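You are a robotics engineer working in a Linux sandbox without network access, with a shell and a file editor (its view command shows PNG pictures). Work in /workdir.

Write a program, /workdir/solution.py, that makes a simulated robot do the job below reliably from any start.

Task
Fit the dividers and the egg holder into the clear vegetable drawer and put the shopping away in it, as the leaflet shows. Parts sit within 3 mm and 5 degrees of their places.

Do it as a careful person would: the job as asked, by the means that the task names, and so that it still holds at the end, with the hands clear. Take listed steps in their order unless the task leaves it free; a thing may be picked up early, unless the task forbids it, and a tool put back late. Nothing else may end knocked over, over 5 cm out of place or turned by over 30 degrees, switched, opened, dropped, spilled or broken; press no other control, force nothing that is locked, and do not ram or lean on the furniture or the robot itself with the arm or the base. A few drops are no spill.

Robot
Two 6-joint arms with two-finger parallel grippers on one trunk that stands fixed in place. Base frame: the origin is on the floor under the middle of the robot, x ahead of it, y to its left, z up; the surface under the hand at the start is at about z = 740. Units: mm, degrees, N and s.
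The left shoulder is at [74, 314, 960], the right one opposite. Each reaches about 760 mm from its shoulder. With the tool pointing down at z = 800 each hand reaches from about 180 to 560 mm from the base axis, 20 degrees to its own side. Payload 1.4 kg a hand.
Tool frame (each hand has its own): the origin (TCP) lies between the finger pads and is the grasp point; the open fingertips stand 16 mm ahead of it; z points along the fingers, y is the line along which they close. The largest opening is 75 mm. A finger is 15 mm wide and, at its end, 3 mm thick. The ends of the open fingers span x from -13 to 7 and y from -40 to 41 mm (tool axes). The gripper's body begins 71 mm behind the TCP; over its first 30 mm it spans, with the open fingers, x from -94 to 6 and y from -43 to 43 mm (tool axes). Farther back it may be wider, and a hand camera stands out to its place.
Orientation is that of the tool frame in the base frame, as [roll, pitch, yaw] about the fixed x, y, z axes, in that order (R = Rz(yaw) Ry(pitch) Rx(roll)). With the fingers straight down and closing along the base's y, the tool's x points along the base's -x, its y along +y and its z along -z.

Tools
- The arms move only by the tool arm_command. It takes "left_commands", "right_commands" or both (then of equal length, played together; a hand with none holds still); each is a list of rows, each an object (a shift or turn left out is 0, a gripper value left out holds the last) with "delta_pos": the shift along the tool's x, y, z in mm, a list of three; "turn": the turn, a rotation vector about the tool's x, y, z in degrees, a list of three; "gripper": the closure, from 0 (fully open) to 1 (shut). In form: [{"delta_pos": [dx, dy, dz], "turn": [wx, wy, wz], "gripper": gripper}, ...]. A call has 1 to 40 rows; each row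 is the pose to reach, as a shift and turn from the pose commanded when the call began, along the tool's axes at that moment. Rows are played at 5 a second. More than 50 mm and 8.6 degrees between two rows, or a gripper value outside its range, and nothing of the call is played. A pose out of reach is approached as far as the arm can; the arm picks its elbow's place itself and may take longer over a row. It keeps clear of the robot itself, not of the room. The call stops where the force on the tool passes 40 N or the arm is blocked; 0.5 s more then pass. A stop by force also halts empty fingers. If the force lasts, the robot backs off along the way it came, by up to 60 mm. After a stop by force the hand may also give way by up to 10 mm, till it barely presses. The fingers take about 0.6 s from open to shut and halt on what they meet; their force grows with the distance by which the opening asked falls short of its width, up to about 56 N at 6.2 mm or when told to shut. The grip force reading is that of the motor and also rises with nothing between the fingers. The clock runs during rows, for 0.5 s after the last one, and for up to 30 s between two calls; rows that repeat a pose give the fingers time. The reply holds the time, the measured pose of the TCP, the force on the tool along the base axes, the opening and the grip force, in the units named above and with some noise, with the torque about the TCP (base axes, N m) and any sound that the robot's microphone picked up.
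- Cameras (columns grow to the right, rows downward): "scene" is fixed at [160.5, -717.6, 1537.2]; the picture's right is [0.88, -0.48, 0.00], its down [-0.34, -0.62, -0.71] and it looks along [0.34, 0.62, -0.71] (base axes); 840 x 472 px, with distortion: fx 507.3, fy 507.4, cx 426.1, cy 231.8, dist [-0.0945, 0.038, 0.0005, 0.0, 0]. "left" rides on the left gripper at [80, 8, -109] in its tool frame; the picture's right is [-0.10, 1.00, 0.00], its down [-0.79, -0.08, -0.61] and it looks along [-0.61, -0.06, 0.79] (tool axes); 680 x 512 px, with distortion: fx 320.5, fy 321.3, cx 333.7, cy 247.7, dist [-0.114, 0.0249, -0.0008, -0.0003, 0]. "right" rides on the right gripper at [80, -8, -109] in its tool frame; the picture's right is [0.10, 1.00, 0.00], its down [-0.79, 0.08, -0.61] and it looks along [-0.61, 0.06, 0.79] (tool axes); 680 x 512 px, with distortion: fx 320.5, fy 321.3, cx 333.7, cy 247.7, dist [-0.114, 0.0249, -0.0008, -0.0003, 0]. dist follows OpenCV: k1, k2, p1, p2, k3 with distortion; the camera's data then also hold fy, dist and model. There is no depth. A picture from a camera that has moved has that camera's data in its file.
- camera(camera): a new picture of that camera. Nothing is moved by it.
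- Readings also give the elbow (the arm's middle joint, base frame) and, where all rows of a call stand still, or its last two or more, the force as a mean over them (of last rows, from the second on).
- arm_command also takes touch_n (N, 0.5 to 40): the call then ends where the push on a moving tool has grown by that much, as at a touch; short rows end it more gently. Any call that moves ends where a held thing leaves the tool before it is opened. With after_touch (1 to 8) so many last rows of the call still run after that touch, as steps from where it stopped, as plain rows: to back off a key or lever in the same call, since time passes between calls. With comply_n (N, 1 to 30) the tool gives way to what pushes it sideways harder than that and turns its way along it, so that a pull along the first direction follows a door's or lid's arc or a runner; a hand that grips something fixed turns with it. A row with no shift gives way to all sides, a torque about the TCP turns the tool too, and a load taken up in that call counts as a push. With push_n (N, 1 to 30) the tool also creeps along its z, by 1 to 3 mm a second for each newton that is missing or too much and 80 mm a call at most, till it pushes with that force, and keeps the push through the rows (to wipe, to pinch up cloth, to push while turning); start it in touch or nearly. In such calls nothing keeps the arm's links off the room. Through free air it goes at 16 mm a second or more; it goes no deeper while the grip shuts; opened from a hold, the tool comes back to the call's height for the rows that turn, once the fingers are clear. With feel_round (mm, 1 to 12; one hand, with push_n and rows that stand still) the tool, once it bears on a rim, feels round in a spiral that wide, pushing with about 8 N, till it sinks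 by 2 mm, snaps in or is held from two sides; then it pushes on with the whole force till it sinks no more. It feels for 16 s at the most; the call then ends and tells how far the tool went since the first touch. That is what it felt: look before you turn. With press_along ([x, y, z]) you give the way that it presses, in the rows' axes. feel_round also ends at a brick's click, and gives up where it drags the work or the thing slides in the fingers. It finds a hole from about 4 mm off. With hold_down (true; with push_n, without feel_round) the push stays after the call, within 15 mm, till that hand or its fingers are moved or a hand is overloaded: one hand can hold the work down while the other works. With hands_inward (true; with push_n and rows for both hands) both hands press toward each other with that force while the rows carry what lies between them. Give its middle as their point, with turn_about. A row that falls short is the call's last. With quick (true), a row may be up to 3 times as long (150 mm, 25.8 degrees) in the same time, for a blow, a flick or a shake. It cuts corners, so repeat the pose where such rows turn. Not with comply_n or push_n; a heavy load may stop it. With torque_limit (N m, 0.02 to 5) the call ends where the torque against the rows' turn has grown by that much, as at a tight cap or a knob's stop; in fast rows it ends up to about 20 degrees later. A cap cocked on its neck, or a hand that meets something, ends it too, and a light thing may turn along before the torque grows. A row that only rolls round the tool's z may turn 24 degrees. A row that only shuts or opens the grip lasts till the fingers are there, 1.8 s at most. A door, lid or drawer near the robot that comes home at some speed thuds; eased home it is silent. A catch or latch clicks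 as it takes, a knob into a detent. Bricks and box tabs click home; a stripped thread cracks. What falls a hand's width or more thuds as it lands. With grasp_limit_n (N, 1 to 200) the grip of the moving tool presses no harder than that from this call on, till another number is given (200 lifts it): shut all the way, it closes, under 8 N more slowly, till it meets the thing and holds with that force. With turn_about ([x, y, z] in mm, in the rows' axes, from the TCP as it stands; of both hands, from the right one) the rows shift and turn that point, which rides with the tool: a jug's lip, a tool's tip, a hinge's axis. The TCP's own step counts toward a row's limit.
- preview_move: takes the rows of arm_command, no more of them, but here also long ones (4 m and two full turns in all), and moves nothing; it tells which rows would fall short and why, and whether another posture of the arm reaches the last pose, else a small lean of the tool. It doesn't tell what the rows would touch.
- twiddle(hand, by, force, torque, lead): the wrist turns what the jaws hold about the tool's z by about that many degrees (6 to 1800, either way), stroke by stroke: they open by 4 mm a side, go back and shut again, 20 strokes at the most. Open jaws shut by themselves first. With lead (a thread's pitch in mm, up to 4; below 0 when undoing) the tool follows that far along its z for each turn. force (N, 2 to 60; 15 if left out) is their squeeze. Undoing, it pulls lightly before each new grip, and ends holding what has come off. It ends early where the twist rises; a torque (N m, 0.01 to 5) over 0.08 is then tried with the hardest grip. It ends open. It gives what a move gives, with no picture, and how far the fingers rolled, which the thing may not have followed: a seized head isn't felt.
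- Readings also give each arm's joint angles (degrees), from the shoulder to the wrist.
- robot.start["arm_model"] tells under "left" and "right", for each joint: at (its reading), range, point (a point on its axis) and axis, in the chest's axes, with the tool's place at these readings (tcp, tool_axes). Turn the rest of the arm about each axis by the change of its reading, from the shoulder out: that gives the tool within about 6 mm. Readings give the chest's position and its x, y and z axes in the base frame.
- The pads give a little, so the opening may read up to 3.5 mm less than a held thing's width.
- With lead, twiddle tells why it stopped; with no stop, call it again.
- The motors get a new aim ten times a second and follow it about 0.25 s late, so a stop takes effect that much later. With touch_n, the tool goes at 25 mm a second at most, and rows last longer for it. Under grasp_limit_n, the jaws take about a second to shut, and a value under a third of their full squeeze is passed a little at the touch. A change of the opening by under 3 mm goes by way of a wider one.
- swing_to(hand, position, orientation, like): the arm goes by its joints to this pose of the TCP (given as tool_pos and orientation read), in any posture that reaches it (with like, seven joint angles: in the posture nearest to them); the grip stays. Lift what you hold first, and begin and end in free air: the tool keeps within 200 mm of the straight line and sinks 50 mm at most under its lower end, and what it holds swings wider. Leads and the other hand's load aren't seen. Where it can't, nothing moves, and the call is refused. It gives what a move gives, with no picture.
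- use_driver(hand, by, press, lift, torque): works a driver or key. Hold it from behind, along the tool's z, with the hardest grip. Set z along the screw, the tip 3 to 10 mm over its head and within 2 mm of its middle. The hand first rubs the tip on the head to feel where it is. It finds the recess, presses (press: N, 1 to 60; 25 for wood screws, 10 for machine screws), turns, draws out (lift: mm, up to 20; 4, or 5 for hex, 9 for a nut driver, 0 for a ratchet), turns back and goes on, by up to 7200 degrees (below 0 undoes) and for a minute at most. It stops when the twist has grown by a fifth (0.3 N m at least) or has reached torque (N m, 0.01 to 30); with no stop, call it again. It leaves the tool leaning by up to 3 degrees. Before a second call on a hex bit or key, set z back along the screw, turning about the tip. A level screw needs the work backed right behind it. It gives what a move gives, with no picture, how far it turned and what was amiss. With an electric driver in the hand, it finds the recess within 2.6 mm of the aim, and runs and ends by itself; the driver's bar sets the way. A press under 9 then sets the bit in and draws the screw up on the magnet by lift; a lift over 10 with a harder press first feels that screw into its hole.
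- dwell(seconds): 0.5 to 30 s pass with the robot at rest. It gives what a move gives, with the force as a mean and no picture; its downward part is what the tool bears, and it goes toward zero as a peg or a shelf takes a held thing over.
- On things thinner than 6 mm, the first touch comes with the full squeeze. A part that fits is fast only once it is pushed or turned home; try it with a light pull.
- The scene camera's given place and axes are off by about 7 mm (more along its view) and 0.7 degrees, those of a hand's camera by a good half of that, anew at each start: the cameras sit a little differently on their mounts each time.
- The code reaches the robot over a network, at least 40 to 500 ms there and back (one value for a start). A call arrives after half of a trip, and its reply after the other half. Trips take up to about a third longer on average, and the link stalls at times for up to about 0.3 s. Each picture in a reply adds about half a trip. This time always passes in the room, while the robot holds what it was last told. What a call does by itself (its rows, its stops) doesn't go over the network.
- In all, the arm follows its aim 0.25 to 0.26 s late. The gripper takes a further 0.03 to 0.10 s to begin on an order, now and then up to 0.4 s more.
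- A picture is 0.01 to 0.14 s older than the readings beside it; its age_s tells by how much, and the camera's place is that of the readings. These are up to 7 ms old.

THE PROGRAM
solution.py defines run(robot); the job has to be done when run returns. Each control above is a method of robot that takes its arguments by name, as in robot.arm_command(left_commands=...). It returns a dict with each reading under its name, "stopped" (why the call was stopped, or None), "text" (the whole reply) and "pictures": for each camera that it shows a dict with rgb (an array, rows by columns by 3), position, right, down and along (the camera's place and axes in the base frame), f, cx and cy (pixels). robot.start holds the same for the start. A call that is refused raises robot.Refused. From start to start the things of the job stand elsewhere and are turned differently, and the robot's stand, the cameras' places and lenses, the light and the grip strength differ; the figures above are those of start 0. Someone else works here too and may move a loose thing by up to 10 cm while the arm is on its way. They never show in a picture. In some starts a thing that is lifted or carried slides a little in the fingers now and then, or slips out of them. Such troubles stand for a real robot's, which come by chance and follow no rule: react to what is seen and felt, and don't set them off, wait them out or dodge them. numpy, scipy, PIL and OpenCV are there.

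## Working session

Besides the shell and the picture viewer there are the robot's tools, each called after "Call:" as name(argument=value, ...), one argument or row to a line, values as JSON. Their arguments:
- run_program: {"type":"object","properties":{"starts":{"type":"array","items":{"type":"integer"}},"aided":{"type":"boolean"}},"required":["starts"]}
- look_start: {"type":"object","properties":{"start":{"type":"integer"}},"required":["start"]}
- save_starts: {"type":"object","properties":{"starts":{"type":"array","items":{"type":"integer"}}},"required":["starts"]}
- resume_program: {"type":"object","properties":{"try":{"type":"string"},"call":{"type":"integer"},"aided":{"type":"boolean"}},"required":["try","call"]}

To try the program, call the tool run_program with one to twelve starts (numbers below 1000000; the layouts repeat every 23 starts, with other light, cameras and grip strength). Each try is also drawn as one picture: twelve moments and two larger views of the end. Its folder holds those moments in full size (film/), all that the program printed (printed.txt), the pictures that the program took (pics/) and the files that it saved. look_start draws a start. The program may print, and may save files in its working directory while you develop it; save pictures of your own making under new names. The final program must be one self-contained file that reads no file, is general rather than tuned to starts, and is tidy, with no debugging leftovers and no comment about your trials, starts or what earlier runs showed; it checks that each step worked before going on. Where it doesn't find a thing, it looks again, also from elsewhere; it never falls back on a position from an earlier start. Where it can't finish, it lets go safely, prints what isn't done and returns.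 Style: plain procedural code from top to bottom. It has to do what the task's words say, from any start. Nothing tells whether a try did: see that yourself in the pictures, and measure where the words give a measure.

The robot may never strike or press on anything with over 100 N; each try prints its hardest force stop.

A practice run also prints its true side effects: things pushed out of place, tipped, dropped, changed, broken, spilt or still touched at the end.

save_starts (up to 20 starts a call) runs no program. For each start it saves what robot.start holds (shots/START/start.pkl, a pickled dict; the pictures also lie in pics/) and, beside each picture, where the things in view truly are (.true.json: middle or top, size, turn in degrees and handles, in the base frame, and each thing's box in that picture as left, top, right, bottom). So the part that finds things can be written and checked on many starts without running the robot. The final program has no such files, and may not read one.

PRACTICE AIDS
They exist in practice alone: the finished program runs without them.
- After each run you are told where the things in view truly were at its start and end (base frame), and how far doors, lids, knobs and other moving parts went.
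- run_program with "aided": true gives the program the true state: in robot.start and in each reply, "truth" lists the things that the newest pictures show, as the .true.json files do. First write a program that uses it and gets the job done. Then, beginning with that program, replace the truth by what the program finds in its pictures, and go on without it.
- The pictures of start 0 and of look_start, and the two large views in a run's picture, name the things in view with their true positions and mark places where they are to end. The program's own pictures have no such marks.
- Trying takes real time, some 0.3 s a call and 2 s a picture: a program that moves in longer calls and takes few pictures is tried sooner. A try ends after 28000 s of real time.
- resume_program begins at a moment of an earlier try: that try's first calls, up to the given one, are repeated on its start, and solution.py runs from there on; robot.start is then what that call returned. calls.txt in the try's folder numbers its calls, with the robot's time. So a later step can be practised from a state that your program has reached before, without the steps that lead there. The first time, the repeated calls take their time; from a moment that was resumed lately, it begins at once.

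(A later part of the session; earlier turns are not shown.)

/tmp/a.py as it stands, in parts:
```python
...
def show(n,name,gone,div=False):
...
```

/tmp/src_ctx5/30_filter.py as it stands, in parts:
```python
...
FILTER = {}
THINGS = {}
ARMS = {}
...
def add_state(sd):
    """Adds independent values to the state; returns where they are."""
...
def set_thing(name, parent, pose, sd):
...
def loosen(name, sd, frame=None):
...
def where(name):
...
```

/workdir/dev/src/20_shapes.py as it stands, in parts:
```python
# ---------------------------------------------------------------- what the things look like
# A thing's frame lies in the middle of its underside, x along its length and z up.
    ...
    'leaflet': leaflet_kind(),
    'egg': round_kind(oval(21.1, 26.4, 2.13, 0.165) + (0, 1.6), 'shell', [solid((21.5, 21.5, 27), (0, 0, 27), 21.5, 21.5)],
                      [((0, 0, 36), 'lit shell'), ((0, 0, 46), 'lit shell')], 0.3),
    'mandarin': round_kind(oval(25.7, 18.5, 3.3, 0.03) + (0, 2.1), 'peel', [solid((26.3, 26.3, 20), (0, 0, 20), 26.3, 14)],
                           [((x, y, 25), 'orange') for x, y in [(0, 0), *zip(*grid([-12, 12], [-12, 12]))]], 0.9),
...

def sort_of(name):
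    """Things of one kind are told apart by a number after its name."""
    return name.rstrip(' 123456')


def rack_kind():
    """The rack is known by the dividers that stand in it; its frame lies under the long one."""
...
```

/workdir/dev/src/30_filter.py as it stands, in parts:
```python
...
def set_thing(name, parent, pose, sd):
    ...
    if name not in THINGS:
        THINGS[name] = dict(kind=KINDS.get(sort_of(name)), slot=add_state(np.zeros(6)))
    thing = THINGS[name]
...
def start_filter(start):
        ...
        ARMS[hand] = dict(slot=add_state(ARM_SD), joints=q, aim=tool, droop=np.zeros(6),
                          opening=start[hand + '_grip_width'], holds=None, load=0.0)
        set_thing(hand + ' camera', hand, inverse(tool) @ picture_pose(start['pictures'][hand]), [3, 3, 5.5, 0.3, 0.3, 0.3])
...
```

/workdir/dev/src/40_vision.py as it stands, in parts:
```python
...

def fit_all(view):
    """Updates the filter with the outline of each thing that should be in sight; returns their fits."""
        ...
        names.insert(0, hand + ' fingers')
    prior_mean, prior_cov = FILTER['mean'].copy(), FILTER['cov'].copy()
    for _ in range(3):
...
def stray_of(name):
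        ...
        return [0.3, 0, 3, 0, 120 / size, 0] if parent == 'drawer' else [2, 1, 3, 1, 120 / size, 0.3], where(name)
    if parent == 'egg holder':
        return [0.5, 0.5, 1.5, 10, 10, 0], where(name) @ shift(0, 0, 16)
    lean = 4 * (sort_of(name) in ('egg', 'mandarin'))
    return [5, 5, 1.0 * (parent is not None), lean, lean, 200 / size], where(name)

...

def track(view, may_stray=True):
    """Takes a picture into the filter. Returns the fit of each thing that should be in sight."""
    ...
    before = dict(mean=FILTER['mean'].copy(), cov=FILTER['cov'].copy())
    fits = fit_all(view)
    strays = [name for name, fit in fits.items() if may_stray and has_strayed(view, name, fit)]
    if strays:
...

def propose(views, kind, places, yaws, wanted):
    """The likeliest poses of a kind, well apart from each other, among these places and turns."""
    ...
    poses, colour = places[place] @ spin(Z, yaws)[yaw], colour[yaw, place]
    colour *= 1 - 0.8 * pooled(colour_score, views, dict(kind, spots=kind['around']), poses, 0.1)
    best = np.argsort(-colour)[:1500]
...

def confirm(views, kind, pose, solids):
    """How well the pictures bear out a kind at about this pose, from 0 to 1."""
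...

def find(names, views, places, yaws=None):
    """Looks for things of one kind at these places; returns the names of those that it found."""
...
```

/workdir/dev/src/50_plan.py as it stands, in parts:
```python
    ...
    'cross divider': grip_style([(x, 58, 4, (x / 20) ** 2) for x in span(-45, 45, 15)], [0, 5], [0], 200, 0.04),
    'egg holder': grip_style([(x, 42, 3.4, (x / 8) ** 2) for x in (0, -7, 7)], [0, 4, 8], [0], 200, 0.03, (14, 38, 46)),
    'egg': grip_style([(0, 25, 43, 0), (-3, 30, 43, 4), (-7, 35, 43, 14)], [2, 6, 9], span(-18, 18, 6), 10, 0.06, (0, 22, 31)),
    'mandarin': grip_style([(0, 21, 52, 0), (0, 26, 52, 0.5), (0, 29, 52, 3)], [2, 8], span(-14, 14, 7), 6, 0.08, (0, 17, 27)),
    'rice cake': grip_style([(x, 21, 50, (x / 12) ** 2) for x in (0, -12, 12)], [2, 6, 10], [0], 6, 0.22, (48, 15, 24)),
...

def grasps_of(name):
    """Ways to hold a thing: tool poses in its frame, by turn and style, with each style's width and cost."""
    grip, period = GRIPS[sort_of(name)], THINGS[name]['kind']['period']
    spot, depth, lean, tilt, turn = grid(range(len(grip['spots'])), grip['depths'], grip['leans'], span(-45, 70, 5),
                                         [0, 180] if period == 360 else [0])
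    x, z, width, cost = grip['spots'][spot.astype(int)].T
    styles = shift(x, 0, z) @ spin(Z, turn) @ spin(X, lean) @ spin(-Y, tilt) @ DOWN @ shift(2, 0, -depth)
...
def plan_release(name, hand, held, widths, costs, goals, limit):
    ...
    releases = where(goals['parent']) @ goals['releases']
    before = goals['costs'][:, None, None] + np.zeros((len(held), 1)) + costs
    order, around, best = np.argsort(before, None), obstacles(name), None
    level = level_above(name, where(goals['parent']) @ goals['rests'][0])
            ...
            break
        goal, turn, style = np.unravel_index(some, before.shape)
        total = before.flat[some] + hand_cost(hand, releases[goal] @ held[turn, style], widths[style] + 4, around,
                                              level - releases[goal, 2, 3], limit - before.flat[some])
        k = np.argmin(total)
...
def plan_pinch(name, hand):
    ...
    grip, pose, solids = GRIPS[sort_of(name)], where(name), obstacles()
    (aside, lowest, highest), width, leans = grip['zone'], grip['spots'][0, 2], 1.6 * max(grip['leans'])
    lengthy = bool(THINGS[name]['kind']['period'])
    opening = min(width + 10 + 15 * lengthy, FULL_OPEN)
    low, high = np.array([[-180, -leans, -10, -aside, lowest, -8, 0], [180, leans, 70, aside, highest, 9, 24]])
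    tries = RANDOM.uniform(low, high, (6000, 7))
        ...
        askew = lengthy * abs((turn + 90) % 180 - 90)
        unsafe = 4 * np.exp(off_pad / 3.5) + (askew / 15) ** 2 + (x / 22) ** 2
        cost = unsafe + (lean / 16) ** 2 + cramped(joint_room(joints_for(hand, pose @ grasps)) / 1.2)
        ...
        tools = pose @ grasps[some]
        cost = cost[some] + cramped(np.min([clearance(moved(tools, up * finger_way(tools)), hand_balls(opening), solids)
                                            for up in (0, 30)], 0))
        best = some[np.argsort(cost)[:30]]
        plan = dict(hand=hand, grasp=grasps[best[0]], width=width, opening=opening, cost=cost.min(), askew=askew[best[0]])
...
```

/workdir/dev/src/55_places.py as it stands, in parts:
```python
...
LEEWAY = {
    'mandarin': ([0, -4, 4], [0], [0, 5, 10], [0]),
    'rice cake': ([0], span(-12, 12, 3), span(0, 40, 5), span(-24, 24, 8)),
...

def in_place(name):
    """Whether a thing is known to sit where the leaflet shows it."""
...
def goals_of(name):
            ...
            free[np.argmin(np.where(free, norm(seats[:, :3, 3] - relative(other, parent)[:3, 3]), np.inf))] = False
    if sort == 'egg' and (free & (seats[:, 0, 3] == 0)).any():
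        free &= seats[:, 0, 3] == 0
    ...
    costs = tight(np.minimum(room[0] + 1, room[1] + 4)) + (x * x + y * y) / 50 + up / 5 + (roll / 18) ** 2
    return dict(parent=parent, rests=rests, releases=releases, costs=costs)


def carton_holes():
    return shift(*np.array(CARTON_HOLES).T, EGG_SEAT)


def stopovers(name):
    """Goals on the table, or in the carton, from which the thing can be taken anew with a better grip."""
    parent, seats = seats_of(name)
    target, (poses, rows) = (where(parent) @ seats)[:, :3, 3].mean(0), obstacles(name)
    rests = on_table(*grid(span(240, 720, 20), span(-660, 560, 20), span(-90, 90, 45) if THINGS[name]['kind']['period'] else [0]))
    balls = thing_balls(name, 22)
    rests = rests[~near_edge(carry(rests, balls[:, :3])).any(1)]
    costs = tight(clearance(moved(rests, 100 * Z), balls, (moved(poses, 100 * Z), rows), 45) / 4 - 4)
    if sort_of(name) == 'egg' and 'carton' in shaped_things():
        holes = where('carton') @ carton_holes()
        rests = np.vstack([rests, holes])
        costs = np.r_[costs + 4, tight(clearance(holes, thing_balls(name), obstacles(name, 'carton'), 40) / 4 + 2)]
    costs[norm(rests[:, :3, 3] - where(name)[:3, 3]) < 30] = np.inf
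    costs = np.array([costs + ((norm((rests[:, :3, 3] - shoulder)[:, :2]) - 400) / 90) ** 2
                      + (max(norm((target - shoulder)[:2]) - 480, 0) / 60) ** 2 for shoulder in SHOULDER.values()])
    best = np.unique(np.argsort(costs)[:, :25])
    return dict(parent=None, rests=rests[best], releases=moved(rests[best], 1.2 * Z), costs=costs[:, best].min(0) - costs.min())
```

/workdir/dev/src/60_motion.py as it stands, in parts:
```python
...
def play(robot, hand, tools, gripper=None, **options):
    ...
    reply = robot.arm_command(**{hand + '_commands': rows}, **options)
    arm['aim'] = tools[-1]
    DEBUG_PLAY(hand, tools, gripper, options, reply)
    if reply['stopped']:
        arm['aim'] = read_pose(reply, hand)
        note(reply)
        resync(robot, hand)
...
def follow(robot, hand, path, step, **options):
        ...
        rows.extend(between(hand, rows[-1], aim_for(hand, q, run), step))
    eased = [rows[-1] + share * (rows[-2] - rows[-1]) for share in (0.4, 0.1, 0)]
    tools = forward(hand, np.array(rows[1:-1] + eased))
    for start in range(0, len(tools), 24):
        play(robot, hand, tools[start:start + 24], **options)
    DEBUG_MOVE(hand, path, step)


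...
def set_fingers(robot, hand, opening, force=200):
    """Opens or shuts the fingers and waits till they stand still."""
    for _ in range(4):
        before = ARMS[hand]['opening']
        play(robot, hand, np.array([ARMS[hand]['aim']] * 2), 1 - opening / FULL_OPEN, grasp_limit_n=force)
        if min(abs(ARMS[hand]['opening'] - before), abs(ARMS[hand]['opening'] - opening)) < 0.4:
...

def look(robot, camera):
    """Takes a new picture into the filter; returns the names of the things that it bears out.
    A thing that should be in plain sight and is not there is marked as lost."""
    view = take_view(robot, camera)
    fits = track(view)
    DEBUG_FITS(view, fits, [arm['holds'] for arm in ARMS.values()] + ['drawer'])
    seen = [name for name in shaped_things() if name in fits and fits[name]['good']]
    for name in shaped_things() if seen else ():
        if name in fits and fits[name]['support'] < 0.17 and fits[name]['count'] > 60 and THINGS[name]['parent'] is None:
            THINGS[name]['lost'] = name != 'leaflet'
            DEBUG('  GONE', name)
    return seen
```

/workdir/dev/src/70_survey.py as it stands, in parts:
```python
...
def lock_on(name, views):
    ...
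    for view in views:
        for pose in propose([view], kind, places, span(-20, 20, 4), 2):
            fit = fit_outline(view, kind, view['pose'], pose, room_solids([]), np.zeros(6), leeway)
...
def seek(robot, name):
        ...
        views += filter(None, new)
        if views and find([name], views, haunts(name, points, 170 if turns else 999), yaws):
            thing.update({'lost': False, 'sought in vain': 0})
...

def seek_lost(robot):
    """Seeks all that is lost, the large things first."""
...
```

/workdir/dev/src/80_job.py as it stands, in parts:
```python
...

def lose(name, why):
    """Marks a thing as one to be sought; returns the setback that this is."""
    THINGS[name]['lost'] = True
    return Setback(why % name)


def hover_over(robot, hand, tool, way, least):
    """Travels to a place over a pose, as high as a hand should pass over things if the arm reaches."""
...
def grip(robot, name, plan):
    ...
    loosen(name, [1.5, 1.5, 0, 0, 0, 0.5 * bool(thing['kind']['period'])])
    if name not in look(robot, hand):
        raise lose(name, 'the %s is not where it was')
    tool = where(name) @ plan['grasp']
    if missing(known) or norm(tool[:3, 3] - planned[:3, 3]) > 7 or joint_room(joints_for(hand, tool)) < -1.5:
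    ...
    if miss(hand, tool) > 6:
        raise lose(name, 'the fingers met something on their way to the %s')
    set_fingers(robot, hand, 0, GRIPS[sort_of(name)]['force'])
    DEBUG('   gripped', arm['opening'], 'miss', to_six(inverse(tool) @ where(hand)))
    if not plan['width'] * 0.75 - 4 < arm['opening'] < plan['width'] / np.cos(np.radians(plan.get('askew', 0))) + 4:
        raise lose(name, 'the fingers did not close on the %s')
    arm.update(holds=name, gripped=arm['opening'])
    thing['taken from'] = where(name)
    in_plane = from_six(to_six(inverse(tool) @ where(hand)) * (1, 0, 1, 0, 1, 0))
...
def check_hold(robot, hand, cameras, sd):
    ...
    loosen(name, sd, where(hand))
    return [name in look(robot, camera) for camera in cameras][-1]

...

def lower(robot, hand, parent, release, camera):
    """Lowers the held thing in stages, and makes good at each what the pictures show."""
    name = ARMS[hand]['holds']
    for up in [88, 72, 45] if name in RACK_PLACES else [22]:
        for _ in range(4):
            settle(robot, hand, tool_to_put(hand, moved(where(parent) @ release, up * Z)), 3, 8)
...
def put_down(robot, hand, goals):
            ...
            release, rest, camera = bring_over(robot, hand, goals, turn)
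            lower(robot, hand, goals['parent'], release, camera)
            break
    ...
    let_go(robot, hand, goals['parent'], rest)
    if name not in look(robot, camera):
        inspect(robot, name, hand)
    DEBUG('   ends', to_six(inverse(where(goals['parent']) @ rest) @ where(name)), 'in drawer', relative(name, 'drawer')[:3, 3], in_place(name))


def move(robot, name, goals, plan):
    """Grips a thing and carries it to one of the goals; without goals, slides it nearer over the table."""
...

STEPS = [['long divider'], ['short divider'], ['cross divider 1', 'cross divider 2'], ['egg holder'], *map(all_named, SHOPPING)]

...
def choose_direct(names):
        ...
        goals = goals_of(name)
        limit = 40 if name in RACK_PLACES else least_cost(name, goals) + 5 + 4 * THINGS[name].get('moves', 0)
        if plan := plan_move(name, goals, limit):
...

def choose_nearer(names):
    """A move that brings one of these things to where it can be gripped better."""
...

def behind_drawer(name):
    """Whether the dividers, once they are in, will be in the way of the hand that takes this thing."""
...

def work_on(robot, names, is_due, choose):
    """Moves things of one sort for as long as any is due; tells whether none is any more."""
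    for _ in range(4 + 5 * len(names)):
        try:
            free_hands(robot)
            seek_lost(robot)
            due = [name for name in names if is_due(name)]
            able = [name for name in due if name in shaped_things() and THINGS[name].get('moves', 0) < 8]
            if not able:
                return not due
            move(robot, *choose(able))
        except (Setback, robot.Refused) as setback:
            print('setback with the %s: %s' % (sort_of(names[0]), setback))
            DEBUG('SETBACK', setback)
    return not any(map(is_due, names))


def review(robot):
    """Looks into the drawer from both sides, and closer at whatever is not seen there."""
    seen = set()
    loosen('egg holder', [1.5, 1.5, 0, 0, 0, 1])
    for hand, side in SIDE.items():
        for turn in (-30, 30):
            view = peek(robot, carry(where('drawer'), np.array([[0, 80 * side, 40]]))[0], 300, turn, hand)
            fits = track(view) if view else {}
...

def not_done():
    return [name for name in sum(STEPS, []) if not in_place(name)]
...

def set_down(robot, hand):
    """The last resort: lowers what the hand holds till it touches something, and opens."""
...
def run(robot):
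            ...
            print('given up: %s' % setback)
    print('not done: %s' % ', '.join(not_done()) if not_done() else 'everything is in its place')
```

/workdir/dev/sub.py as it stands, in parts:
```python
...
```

```bash
cd /workdir; cp -r dev/src dev/src_020; python3 - <<'EOF'
exec(open('/workdir/dev/sub.py').read())
sub('20_shapes',"""'shell', [solid((21.5, 21.5, 27), (0, 0, 27), 21.5, 21.5)],
""","""'shell',
                      [solid((21.5, 21.5, 23.5), (0, 0, 24), 21.5, 21.5), solid((17, 17, 17), (0, 0, 38), 17, 17)],
""")
sub('20_shapes',"""

def sort_of(name):""","""# What can topple: how high its middle then lies, and by how much it may be tipped.
TOPPLES = {'egg': (22.5, [30, 60, 88]), 'bottle': (19.2, [90])}


def sort_of(name):""")
sub('20_shapes','''def rack_kind():''','''def middle_of(name):
    """The middle of a thing's body in its own frame, as a shift."""
    return shift(*KINDS[sort_of(name)]['solids'][0, :3])


def toppled(name, tilt, yaw):
    """A thing tipped over toward a heading, in the frame of the place under its middle."""
    return shift(0, 0, TOPPLES[sort_of(name)][0]) @ spin(Z, yaw) @ spin(Y, tilt) @ inverse(middle_of(name))


def rack_kind():''')
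between_defs('40_vision','def propose(','    colour *= 1 - 0.8','''def propose(views, kind, places, turns, wanted):
    """The likeliest poses of a kind, well apart from each other, among these places and turns."""
    middle = dict(spots=kind['spots'][[np.argmin(norm(carry(turns[0], kind['spots'][:, :3])[:, :2]))]], size=0)
    places = places[pooled(colour_score, views, middle, places @ turns[0], 0.3) > 0.25]
    colour = np.array([pooled(colour_score, views, kind, places @ turn, 0.3 * len(kind['spots'])) for turn in turns])
    turn, place = np.nonzero(colour > 0.4 * colour.max(initial=0))
    poses, colour = places[place] @ turns[turn], colour[turn, place]
''')
sub('40_vision','''def confirm(views''','''def refine(views, name, pose, solids):
    """Fits the place and the tilt of a round thing to all the pictures together."""
    spread = np.linalg.solve(adjoint(np.eye(4)), adjoint(middle_of(name))) * (3, 3, 3, 9, 9, 0)
    mean, cov = np.zeros(6), spread @ spread.T
    for view in views * 2:
        fit = fit_outline(view, KINDS[sort_of(name)], view['pose'], pose, solids, mean, cov)
        if fit and fit['support'] > 0.3:
            mean = mean + fit['change']
            cov = cov @ inverse(np.eye(6) + fit['information'] @ cov) + spread @ spread.T / 9
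    return pose @ from_six(mean)


def confirm(views''')
between_defs('40_vision','def find(names',None,'''def find(names, views, places, yaws=None, may_topple=False):
    """Looks for things of one kind at these places; returns the names of those that it found."""
    sort = sort_of(names[0])
    kind, solids = KINDS[sort], room_solids([name for name in shaped_things() if name not in names])
    yaws = np.arange(0, kind['period'] or 1, 8.0) if yaws is None else np.array(yaws)
    poses = propose(views, kind, places, spin(Z, yaws), len(names) + 4)
    scored = [(confirm(views, kind, pose, solids), pose) for pose in poses]
    for tilt in TOPPLES[sort][1] if may_topple and sort in TOPPLES else ():
        poses = propose(views, kind, places, toppled(sort, tilt, np.arange(0, 360, 20.0)), 8)
        poses = [refine(views, sort, pose, solids) for pose in poses]
        scored += [(confirm(views, kind, pose, solids) - 0.05, pose) for pose in poses]
    scored.sort(key=lambda pair: -pair[0])
    DEBUG(names[0], ' '.join('%.2f(%d,%d,%d,%d,t%d)' % (score, *pose[:3, 3], heading(pose), slant(pose)) for score, pose in scored[:len(names) + 4]))
    found = []
    for score, pose in scored:
        alike = [name for name in shaped_things() if THINGS[name]['kind'] is kind and (name in found or name not in names)]
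        if score > 0.3 and len(found) < len(names) and distance_to(room_solids(alike), (pose @ middle_of(sort))[None, :3, 3] + Z)[0] > 12:
            found.append(names[len(found)])
            set_thing(found[-1], None, pose, [5, 5, 0.3, 0, 0, 4 if kind['period'] else 0])
    return found
''')
sub('70_survey',"places, span(-20, 20, 4), 2)","places, spin(Z, span(-20, 20, 4)), 2)")
between_defs('40_vision','def fit_all(view):','    prior_mean, prior_cov','''def to_fit(view):
    """The things whose outlines are to be fitted to a picture, the large ones first."""
    hand = THINGS[view['camera']]['parent']
    edge_on = [name for name in RACK_PLACES if hand and ARMS[hand]['holds'] == name]
    fingers = [hand + ' fingers'] if hand and ARMS[hand]['opening'] > FULL_OPEN - 0.6 else []
    return fingers + sorted((name for name in shaped_things() if name not in edge_on + ['rack']),
                            key=lambda name: -THINGS[name]['kind']['size'])


def fit_all(view, names):
    """Updates the filter with the outline of each of these things that is in sight; returns their fits."""
''')
between_defs('40_vision','def track(view','    strays = [','''def track(view, may_stray=True, names=None):
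    """Takes a picture into the filter, all of it or only some things. Returns the fit of each thing in sight."""
    now = postures()
    return_to(view['arms'])
    before, names = dict(mean=FILTER['mean'].copy(), cov=FILTER['cov'].copy()), names or to_fit(view)
    fits = fit_all(view, names)
''')
sub('40_vision','''        fits = fit_all(view)
    return_to''','''        fits = fit_all(view, names)
    return_to''')
between_defs('70_survey','        if views and find([name]','def seek_lost','''        if views and find([name], views, haunts(name, points, 170 if turns else 999), yaws, True):
            thing.update({'lost': False, 'sought in vain': 0})
            tips = 5 if sort_of(name) in TOPPLES else 1
            loosen(name, [0, 0, 2, tips, tips, 0], where(name) @ middle_of(name))
            for view in views:
                track(view, False, [name])
            if name != 'drawer' and (abs(relative(name, 'drawer')[:2, 3]) < (INNER_X, INNER_Y)).all():
                hang_on(name, 'egg holder' if sort_of(name) == 'egg' and seat_under(name) is not None else 'drawer')
            DEBUG('  found', name, where(name)[:3, 3], 'tilt %.0f' % slant(where(name)), 'was', points[-1])
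            return


''')
# places
between_defs('55_places','def in_place(','    if sort == \'egg\' and (free','''def seat_under(name):
    """The number of the seat that a thing takes up, however badly it sits there; None if it is in none."""
    parent, seats = seats_of(name)
    off = ((seats @ middle_of(name))[:, :3, 3] - (relative(name, parent) @ middle_of(name))[:3, 3]) * (1, 1, 0.5)
    return np.argmin(norm(off)) if norm(off).min() < 25 else None


def in_place(name, slack=0.0):
    """Whether a thing is known to sit where the leaflet shows it; slack is what a part may be off beyond the usual."""
    if name not in shaped_things() or THINGS[name]['parent'] in ARMS:
        return False
    sort, period = sort_of(name), THINGS[name]['kind']['period']
    parent, seats = seats_of(name)
    pose = relative(name, parent)
    off = inverse(seats[np.argmin(norm(seats[:, :3, 3] - pose[:3, 3]))]) @ pose
    turned = abs((heading(off) + period / 2) % period - period / 2) if period else 0
    if sort == 'egg':
        return norm(off[:3, 3] + 20 * off[:3, 2] - 20 * Z) < 7 and slant(off) < 22
    if sort in BAYS:
        middle, half = BAYS[sort][:2]
        body = (pose @ middle_of(name))[:3, 3]
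        low = body[2] < FLOOR + middle_of(name)[2, 3] + 9
        return (abs(body[:2] - middle) < half).all() and low and turned < 20 and (sort != 'bottle' or slant(off) < 12)
    top = carry(off, THINGS[name]['kind']['solids'][0, 3] * np.array([X, -X]))[:, 2].max()
    aside = 2.0 if sort == 'egg holder' else 2.8
    return norm(off[:2, 3]) < aside + slack and top < 3 + slack / 2 and max(turned, slant(off)) < 4 + slack / 2


def goals_of(name):
    """Where a thing may be let go of, where it then comes to rest, and what each choice costs."""
    sort = sort_of(name)
    parent, seats = seats_of(name)
    free = np.ones(len(seats), bool)
    for other in shaped_things():
        if other != name and sort_of(other) == sort and (in_place(other) or seat_under(other) is not None):
            free[np.argmin(np.where(free, norm(seats[:, :3, 3] - relative(other, parent)[:3, 3]), np.inf))] = False
''')
sub('55_places',"'mandarin': ([0, -4, 4], [0], [0, 5, 10], [0]),","'mandarin': (span(-16, 16, 4), [0, -3, 3], [0, 5, 10], [0]),")
sub('55_places','''    return dict(parent=parent, rests=rests, releases=releases, costs=costs)
''','''    return dict(parent=parent, rests=rests, releases=releases, costs=costs)


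def one_goal(pose):
    return dict(parent=None, rests=pose[None], releases=pose[None], costs=np.zeros(1))
''')
between_defs('55_places','def stopovers(',None,'''def stopovers(name):
    """Goals on the table, or in the carton, from which the thing can be taken anew with a better grip."""
    parent, seats = seats_of(name)
    target, (poses, rows) = (where(parent) @ seats)[:, :3, 3].mean(0), obstacles(name)
    rests = on_table(*grid(span(240, 720, 20), span(-660, 560, 20), span(-90, 90, 45) if THINGS[name]['kind']['period'] else [0]))
    balls = thing_balls(name, 22)
    rests = rests[~near_edge(carry(rests, balls[:, :3])).any(1)]
    costs = tight(clearance(moved(rests, 100 * Z), balls, (moved(poses, 100 * Z), rows), 45) / 4 - 4)
    if sort_of(name) == 'egg' and 'carton' in shaped_things():
        holes = where('carton') @ carton_holes()
        rests = np.vstack([rests, holes])
        costs = np.r_[costs + 4, tight(clearance(holes, thing_balls(name), obstacles(name, 'carton'), 40) / 4 + 2)]
    if not is_toppled(name):
        costs[norm(rests[:, :3, 3] - where(name)[:3, 3]) < 30] = np.inf
    costs = np.array([costs + ((norm((rests[:, :3, 3] - shoulder)[:, :2]) - 400) / 90) ** 2
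                      + (max(norm((target - shoulder)[:2]) - 480, 0) / 60) ** 2 for shoulder in SHOULDER.values()])
    best = np.unique(np.argsort(costs)[:, :25])
    rests, costs = rests[best], costs[:, best].min(0) - costs.min()
    if is_toppled(name):
        flat = np.flatnonzero(rests[:, 2, 3] == TABLE_Z)[::4]
        lying = rests[flat, None] @ toppled(name, 90.0, np.arange(0, 360, 45.0))
        rests, costs = np.vstack([rests, *lying]), np.r_[costs, np.repeat(costs[flat] + 12, 8)]
    return dict(parent=None, rests=rests, releases=moved(rests, 1.2 * Z), costs=costs)
''')
# plan
sub('50_plan','''def grasps_of(name):''','''def is_toppled(name):
    return sort_of(name) in TOPPLES and slant(where(name)) > 35


def grasps_of(name):''')
sub('50_plan','''    spot, depth, lean, tilt, turn = grid(range(len(grip['spots'])), grip['depths'], grip['leans'], span(-45, 70, 5),
                                         [0, 180] if period == 360 else [0])
''','''    tilts = span(-120, 140, 5) if is_toppled(name) else span(-45, 70, 5)
    spot, depth, lean, tilt, turn = grid(range(len(grip['spots'])), grip['depths'], grip['leans'], tilts, [0, 180] if period == 360 else [0])
''')
sub('50_plan','''    before = goals['costs'][:, None, None] + np.zeros((len(held), 1)) + costs
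''','''    able = np.argsort(costs)[:min((costs < limit).sum(), 2000000 // len(held) // max(len(releases), 1))]
    before = goals['costs'][:, None, None] + np.zeros((len(held), 1)) + costs[able]
''')
sub('50_plan','''        goal, turn, style = np.unravel_index(some, before.shape)
''','''        goal, turn, style = np.unravel_index(some, before.shape)
        style = able[style]
''')
sub('50_plan',"""[(x, 42, 3.4, (x / 8) ** 2) for x in (0, -7, 7)], [0, 4, 8],""","""[(x, 42, 3.4, (x / 8) ** 2) for x in (0, -7, 7)] + [(x, 45, 3.4, 6) for x in (-16, -13, 13, 16)],
                             [0, 4, 8, 12],""")
sub('50_plan',"span(-14, 14, 7), 6, 0.08, (0, 17, 27))","span(-14, 14, 7), 6, 0.08, (0, 17, 19))")
sub('50_plan',"1.6 * max(grip['leans'])","2.1 * max(grip['leans'])")
sub('50_plan',"[180, leans, 70, aside, highest, 9, 24]","[180, leans, 70, aside, highest, 9, 27]")
sub('50_plan',"4 * np.exp(off_pad / 3.5)","4 * np.exp(off_pad / 4.5)")
sub('50_plan','''        cost = cost[some] + cramped(np.min([clearance(moved(tools, up * finger_way(tools)), hand_balls(opening), solids)
                                            for up in (0, 30)], 0))
''','''        room = np.min([clearance(moved(tools, up * finger_way(tools)), hand_balls(opening), solids) for up in (0, 15, 30)], 0)
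        cost = cost[some] + cramped(room) + 20 * (room < 0.5)
''')
# motion
sub('60_motion','''    arm['aim'] = tools[-1]
''','''    arm['aim'] = arm['at ease'] = tools[-1]
''')
sub('60_motion','''        arm['aim'] = read_pose(reply, hand)
''','''        arm['aim'] = arm['at ease'] = read_pose(reply, hand)
''')
sub('60_motion','''    DEBUG_MOVE(hand, path, step)
''','''    ARMS[hand]['at ease'] = forward(hand, aim_for(hand, path[-1], np.zeros(6)))
    DEBUG_MOVE(hand, path, step)
''')
sub('60_motion','''    """Opens or shuts the fingers and waits till they stand still."""''','''    """Opens or shuts the fingers and waits till they stand still. Meanwhile the arm's aim does not
    lead it any more, or it would creep on."""''')
sub('60_motion',"np.array([ARMS[hand]['aim']] * 2)","np.array([ARMS[hand]['at ease']] * 2)")
sub('30_filter',"""opening=start[hand + '_grip_width'], holds=None, load=0.0)""","""opening=start[hand + '_grip_width'], holds=None, load=0.0, **{'at ease': tool})""")
EOF
sed -i "s/'at ease'\]/'eased']/g; s/, \*\*{'at ease': tool})/, eased=tool)/" dev/src/*.py; sed -i "s/    eased = \[rows/    slowing = [rows/; s/rows\[1:-1\] + eased/rows[1:-1] + slowing/" dev/src/60_motion.py; grep -n "eased" dev/src/*.py
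cat > dev/t18.py <<'EOF'
# offline: seek on logged views: RUN name v,v
exec(open('/workdir/dev/replay.py').read().split("if __name__")[0])
ims=[]
for run,name,vs in [a.split(':') for a in sys.argv[1:]]:
    L=load_run(run); vs=list(map(int,vs.split(',')))
    views=[]
    for k in vs:
        v=get_view(L,k,not views) if not views else None
        if v is None:
            for h,a in L['views'][k]['state']['arms'].items(): ARMS[h]['aim']=a['aim']; ARMS[h]['opening']=a['opening']; advance_arm(h,a['joints'])
            v=get_view(L,k,False)
        track(v); views.append(v)
    pts=np.array([where(name)[:3,3]]); t=time.time()
    print(find([name],views,haunts(name,pts,170),None,True),'%.0f s'%(time.time()-t))
    THINGS[name]['lost']=False; loosen(name,[0,0,2,5,5,0],where(name)@middle_of(name))
    for v in views: f=track(v,False,[name]); ims.append(draw(v,f,1.0,False))
    m=where(name)@middle_of(name)
    print('  est',m[:3,3],'tilt %.0f'%slant(m),'axis',m[:3,2],doubt(name,'drawer'),[(x['centre'],x['tilt']) for x in L['views'][vs[-1]]['truth'] if norm(np.array(x['centre'])-m[:3,3])<40])
    pickle.dump(_state(),open('/workdir/dev/top_%s.pkl'%run[-2:],'wb'))
sheet([cv2.resize(i[::1,::1],None,fx=.7,fy=.7,interpolation=cv2.INTER_AREA) for i in ims],4)
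EOF
grep -n "found egg" runs/020_start4[67]/debug.txt -B5 | grep -o " v[0-9]* " | tr -d '\n'; python3 dev/t18.py "020_start56:egg 3:91,92" "020_start48:egg 1:96,97" "020_start66:bottle 1:130,131" 2>&1 | cut -c1-250
```

```text
dev/src/30_filter.py:181:                          opening=start[hand + '_grip_width'], holds=None, load=0.0, eased=tool)
dev/src/60_motion.py:28:    arm['aim'] = arm['eased'] = tools[-1]
dev/src/60_motion.py:31:        arm['aim'] = arm['eased'] = read_pose(reply, hand)
dev/src/60_motion.py:57:    ARMS[hand]['eased'] = forward(hand, aim_for(hand, path[-1], np.zeros(6)))
dev/src/60_motion.py:102:        play(robot, hand, np.array([ARMS[hand]['eased']] * 2), 1 - opening / FULL_OPEN, grasp_limit_n=force)
 v60  v61  v60  v61  v18  v19  v18  v19  v22  v23  v22  v23  v26  v27  v26  v27  v30  v31  v30  v31  v34  v35  v34  v35  v38  v39  v38  v39  v42  v43  v42  v43  v46  v47  v46  v47  v93  v94  v93  v94 egg 3 0.66(436,-26,755,-178,t0) 0.65(389,-27,755,-178,t0) 0.51(404,157,759,122,t83) 0.50(405,157,759,154,t81) 0.45(435,27,755,-178,t0)
['egg 3'] 1 s
  est [389.55 176.61 763.1 ] tilt 84 axis [-0.61  0.79  0.11] [1.6  1.17 0.76 1.98 3.16 0.01] [([385.0, 183.0, 762.0], 82)]
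  strays {'egg holder': np.float64(0.69)}
egg 1 0.63(563,169,750,112,t27) 0.63(561,171,751,-132,t25) 0.60(491,18,756,177,t0) 0.58(507,9,742,-2,t0) 0.58(569,174,760,-152,t54)
['egg 1'] 1 s
  est [551.06 170.51 771.75] tilt 27 axis [-0.45  0.04  0.89] [1.79 1.96 1.53 3.92 3.64 0.11] [([548.0, 174.0, 778.0], 26)]
  strays {'radish 1': np.float64(0.28)}
bottle 1 0.62(664,-479,761,141,t94) 0.23(566,-329,758,-96,t92) 0.21(647,-464,756,-39,t84) 0.18(630,-473,765,162,t97) 0.17(652,-442,759,-59,t90)
['bottle 1'] 0 s
  est [ 686.33 -495.59  757.91] tilt 93 axis [ 0.79 -0.61 -0.06] [1.56 1.02 1.31 0.71 0.94 0.01] []
```

```bash
cd /workdir; python3 - <<'EOF'
exec(open('/workdir/dev/sub.py').read())
between_defs('60_motion','def look(',None,'''def look(robot, camera):
    """Takes a new picture into the filter. Tells for each thing in sight whether the picture bears it out.
    A thing that should be in plain sight on the table and is not there is marked as lost."""
    view = take_view(robot, camera)
    fits = track(view)
    DEBUG_FITS(view, fits, [arm['holds'] for arm in ARMS.values()] + ['drawer'])
    fits = {name: fits[name] for name in shaped_things() if name in fits}
    for name, fit in fits.items() if any(fit['good'] for fit in fits.values()) else ():
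        if fit['support'] < 0.17 and fit['count'] > 60 and THINGS[name]['parent'] is None:
            THINGS[name]['lost'] = name != 'leaflet'
            DEBUG('  GONE', name)
    return {name: fit['good'] for name, fit in fits.items() if fit['good'] or fit['count'] > 15}
''')
between_defs('80_job','def lose(','def hover_over','''def lose(name):
    """Marks a thing as one to be sought. The holder with eggs in it can only have shifted."""
    if name == 'egg holder' and any(thing['parent'] == name for thing in THINGS.values()):
        loosen(name, [2, 2, 0, 0, 0, 1.5])
    else:
        THINGS[name]['lost'] = True


''')
sub('80_job','''    if name not in look(robot, hand):
        raise lose(name, 'the %s is not where it was')
''','''    if not look(robot, hand).get(name, True) and thing['moves'] < 5:
        lose(name)
        raise Setback('the %s is not where it was' % name)
''')
sub('80_job','''        raise lose(name, 'the fingers met something on their way to the %s')
''','''        lose(name)
        raise Setback('the fingers met something on their way to the %s' % name)
''')
sub('80_job','''        raise lose(name, 'the fingers did not close on the %s')
''','''        lose(name)
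        raise Setback('the fingers did not close on the %s' % name)
''')
sub('80_job',"return [name in look(robot, camera) for camera in cameras][-1]","return [look(robot, camera).get(name, False) for camera in cameras][-1]")
sub('80_job','''def lower(robot, hand, parent, release, camera):
    """Lowers the held thing in stages, and makes good at each what the pictures show."""
    name = ARMS[hand]['holds']
    for up in [88, 72, 45] if name in RACK_PLACES else [22]:
''','''def lower(robot, hand, parent, release, camera, stages):
    """Lowers the held thing by way of some heights, and makes good at each what the pictures show."""
    name = ARMS[hand]['holds']
    for up in stages:
''')
sub('80_job',"lower(robot, hand, goals['parent'], release, camera)","lower(robot, hand, goals['parent'], release, camera, [88, 72, 45] if name in RACK_PLACES else [22])")
sub('80_job',"""            return
    THINGS[name]['lost'] = True
""","""            return
    lose(name)
""")
sub('80_job',"""    if name not in look(robot, camera):
        inspect(robot, name, hand)
""","""    if goals['parent'] is None and name not in RACK_PLACES:
        lose(name)
    elif not look(robot, camera).get(name):
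        inspect(robot, name, hand)
""")
sub('80_job',"""    if parent == 'egg holder':
        loosen(parent, [0.7, 0.7, 0, 0, 0, 0.4])
""","""    if parent == 'egg holder':
        loosen(parent, [1.5, 1.5, 0, 0, 0, 0.8])
    THINGS[name]['last stood'] = where(name)
""")
between_defs('80_job','def move(robot','# ------','''def slide_nearer(robot, hand):
    """Slides what the hand pinches over the table toward its shoulder."""
    name = ARMS[hand]['holds']
    glide(robot, hand, plan_slide(name, hand), 6)
    DEBUG('   slid to', where(name)[:3, 3], 'opening', ARMS[hand]['opening'])
    if not still_holds(hand):
        raise Setback('the %s has left the fingers' % name)
    let_go(robot, hand, None, on_table(*where(name)[:2, 3], heading(where(name))))
    lose(name)


def slide_home(robot, hand):
    """Slides what the hand pinches the last few millimetres to its place."""
    name = ARMS[hand]['holds']
    parent, seats = seats_of(name)
    rest = seats[0] @ spin(Z, 180.0 * round(heading(relative(name, parent)) / 180))
    lower(robot, hand, parent, rest, hand, [0])
    let_go(robot, hand, parent, rest)
    look(robot, hand)
    DEBUG('   ends', relative(name, 'drawer')[:3, 3], in_place(name))


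def move(robot, name, goals, plan):
    """Grips a thing and carries it to one of the goals; without goals, only slides it."""
    hand, nearly_home = plan['hand'], in_place(name, NEARLY)
    THINGS[name]['moves'] += 1
    DEBUG_PLAN(name, goals, plan)
    grip(robot, name, plan)
    if goals:
        ARMS[hand]['load'] = GRIPS[sort_of(name)]['mass']
        rise(robot, hand, level_above(name, where(name)) - where(name)[2, 3])
        put_down(robot, hand, goals)
    elif nearly_home:
        slide_home(robot, hand)
    else:
        slide_nearer(robot, hand)


def free_hands(robot):
    """After a setback: puts away what is still carried, and gets the fingers clear."""
    for hand, arm in ARMS.items():
        name = arm['holds']
        if still_holds(hand) and arm['load']:
            draw_out(robot, hand)
            put_down(robot, hand, one_goal(THINGS[name]['last stood']) if name in RACK_PLACES else stopovers(name))
        elif name:
            arm.update(holds=None, load=0.0)
            hang_on(name, None)
            lose(name)
        if robot_balls(hand)[:, 2].min() < TABLE_Z + 90 and arm['opening'] < FULL_OPEN - 5:
            set_fingers(robot, hand, arm['opening'] + 5)
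        draw_out(robot, hand)


''')
sub('80_job',"STEPS = [[","# How much farther than it should a part may be from its place, and still be in the right compartment.\nNEARLY = 10\nSTEPS = [[")
sub('80_job',"4 * THINGS[name].get('moves', 0)","4 * THINGS[name]['moves']")
between_defs('80_job','def choose_nearer','def behind_drawer','''def choose_neighbour(name):
    """Where there is no room for a thing, a move that puts right the neighbour which is in its way."""
    goals = goals_of(name)
    if sort_of(name) not in BAYS or least_cost(name, goals) < 25:
        return None
    spot = goals['rests'][:, :3, 3].mean(0)
    neighbours = sorted(filter(in_place, all_named(sort_of(name))), key=lambda other: norm(relative(other, 'drawer')[:3, 3] - spot))
    return choose_direct([other for other in neighbours[:1] if THINGS[other]['moves'] < 3])


def choose_nearer(names):
    """A move that brings one of these things to where it can be gripped better."""
    names = sorted((name for name in names if name not in RACK_PLACES), key=distance_of)
    for name in names:
        goals = stopovers(name)
        if plan := plan_move(name, goals, 14 + 3 * THINGS[name]['moves'] + 25 * is_toppled(name)):
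            return name, goals, plan
    pinches = [(name, plan_pinch(name, hand)) for name in names for hand in ARMS]
    name, plan = min(pinches, key=lambda pinch: pinch[1]['cost'], default=(None, None))
    if plan is None or plan['cost'] > 40:
        return None
    on_the_table = where(name)[2, 3] < TABLE_Z + 2 and THINGS[name]['parent'] is None
    return name, None if on_the_table and sort_of(name) in ('mandarin', 'rice cake', 'radish') else stopovers(name), plan


def choose_move(names):
    """The next move toward having these things in their places, or None."""
    if names == ['egg holder'] and in_place(names[0], NEARLY):
        plan = plan_move(names[0], one_goal(where(names[0])), 40)
        return plan and (names[0], None, plan)
    return choose_neighbour(names[0]) or choose_direct(names) or choose_nearer(names)


''')
between_defs('80_job','def work_on','def review','''def work_on(robot, names, is_due, choose):
    """Moves things of one sort for as long as any is due."""
    for name in set(names) & set(THINGS):
        THINGS[name]['moves'] = 0
    for _ in range(4 + 5 * len(names)):
        try:
            free_hands(robot)
            seek_lost(robot)
            able = [name for name in names if name in shaped_things() and is_due(name) and THINGS[name]['moves'] < 8]
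            if not able:
                return
            if choice := choose(able):
                move(robot, *choice)
            else:
                for name in able:
                    THINGS[name]['moves'] += 3
                    inspect(robot, name)
                raise Setback('no way to take it was found')
        except (Setback, robot.Refused) as setback:
            print('setback with the %s: %s' % (sort_of(names[0]), setback))
            DEBUG('SETBACK', setback)


''')
between_defs('80_job','def not_done','def set_down','''def not_done(slack=0.0):
    return [name for name in sum(STEPS, []) if not in_place(name, slack)]


def do_job(robot):
    survey(robot)
    for sort in SHOPPING:
        work_on(robot, all_named(sort), behind_drawer, choose_nearer)
    for _ in range(3):
        for names in STEPS:
            work_on(robot, names, lambda name: not in_place(name), choose_move)
            if is_part(names[0]) and set(names) & set(not_done(NEARLY)):
                break
        review(robot)
        if not not_done():
            return


''')
sub('80_job',"""    print('not done: %s' % ', '.join(not_done()) if not_done() else 'everything is in its place')""","""    left = not_done(0.8)
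    print('not done: %s' % ', '.join(left) if left else 'everything is in its place')""")
sub('30_filter',"slot=add_state(np.zeros(6)))","slot=add_state(np.zeros(6)), moves=0)")
EOF
sed -i "s/'taken from'/'last stood'/g" dev/src/*.py; grep -n "last stood" dev/src/*.py | cut -c1-150; cat dev/t15.py | head -60; python3 dev/t18.py "020_start46:egg 4:60,61" "020_start47:egg 3:93,94" 2>&1 | cut -c1-250
```

```text
dev/src/70_survey.py:136:    points = np.array([where(name)[:3, 3], thing.get('last stood', where(name))[:3, 3]])
dev/src/80_job.py:73:    thing['last stood'] = where(name)
dev/src/80_job.py:181:    THINGS[name]['last stood'] = where(name)
dev/src/80_job.py:263:            put_down(robot, hand, one_goal(THINGS[name]['last stood']) if name in RACK_PLACES else stopovers(name))
exec(open('/workdir/dev/t14.py').read().rsplit('\nif __name__',1)[0])
def d2(p,g):
    if 'best' not in p: return 'PINCH %s %.1f %s off %.1f'%(p['hand'][0],p['cost'],p['values'].round(),p['off_pad'])
    k=p['best'][0]; rel=g['releases'][k]; tool=where(g['parent'])@rel@p['held']
    return '%s %s %.1f t%.0f l%.0f up%.0f (%.1f,%.1f,%.1f)'%('->' if g['parent'] else 'RELAY %s'%rel[:3,3].round(),p['hand'][0],p['cost'],180-slant(tool),np.degrees(np.arcsin(tool[2,1])),rel[2,3]-g['rests'][k][2,3],*p['parts'])
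def fake(n,nm,g,p):
    THINGS[nm]['moves']=THINGS[nm].get('moves',0)+1; txt=d2(p,g); h=p['hand']
    if 'best' in p: set_thing(nm,g['parent'],g['rests'][p['best'][0]],[0]*6)
    else:
        tool=where(nm)@p['grasp']; q0=ARMS[h]['joints']; ARMS[h].update(joints=joints_for(h,tool),opening=p['width'])
        txt+=' hover room %.1f'%joint_room(joints_for(h,raised(h,tool,(level_above(nm,where(nm))-where(nm)[2,3])*finger_way(tool))))
        set_thing(nm,h,inverse(p['grasp']),[0]*6)
        if g:
            best,c=plan_release(nm,h,turns_of(nm)@p['grasp'],np.array([p['width']]),np.zeros(1),g,60)
            if best is None: txt+=' NO RELEASE'; set_thing(nm,None,g['rests'][0],[0]*6)
            else: set_thing(nm,None,g['rests'][best[0]],[0]*6); txt+=' release %.1f'%c
        else:
            T=plan_slide(nm,h)@inverse(p['grasp']); set_thing(nm,None,on_table(*T[:2,3],heading(T)),[0]*6); txt+=' slide by %.0f'%norm(T[:3,3]-(tool@inverse(p['grasp']))[:3,3])
        txt+=' to %s'%where(nm)[:3,3].round(); ARMS[h].update(joints=q0,opening=75)
    if p['cost']>{'radish':16}.get(sort_of(nm),10) or not (g and g['parent']): print('%d %-12s %s'%(n,nm,txt),flush=True)
def sim(n):
    load_sv(n); t=time.process_time()
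    jobs=[(all_named(s),behind_drawer,choose_nearer) for s in SHOPPING]+[(ns,lambda m:not in_place(m),lambda a:choose_direct(a) or choose_nearer(a)) for ns in STEPS]
    for names,due,choose in jobs:
        for _ in range(14):
            able=[m for m in names if due(m) and THINGS[m].get('moves',0)<8]
            if not able: break
            try: fake(n,*choose(able))
            except Setback as e: print(n,able,e); break
    print(n,'cpu %.0f'%(time.process_time()-t),not_done(),flush=True)
if __name__=='__main__':
    ns=sorted(SETS) if sys.argv[1]=='all' else sorted(SETS)[0::2] if sys.argv[1]=='even' else sorted(SETS)[1::2] if sys.argv[1]=='odd' else list(map(int,sys.argv[1].split(',')))
    for n in ns: sim(n)
egg 4 0.53(700,360,740,0,t0) 0.49(703,362,739,-100,t4) 0.48(702,361,736,79,t2) 0.43(679,357,761,17,t86) 0.40(683,348,755,63,t69)
['egg 4'] 1 s
  est [702.44 361.3  762.95] tilt 2 axis [-0.03 -0.02  1.  ] [1.47 1.29 1.22 2.1  2.56 0.16] [([706.0, 356.0, 768.0], 0)]
egg 3 0.61(660,255,740,0,t0) 0.58(665,253,739,-80,t2) 0.58(666,253,737,80,t0) 0.54(640,251,761,-9,t84) 0.54(640,251,762,1,t85)
['egg 3'] 1 s
  est [664.64 253.44 763.51] tilt 2 axis [-0.04 -0.02  1.  ] [1.37 1.24 1.4  1.99 2.34 0.15] [([662.0, 251.0, 768.0], 0)]
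```

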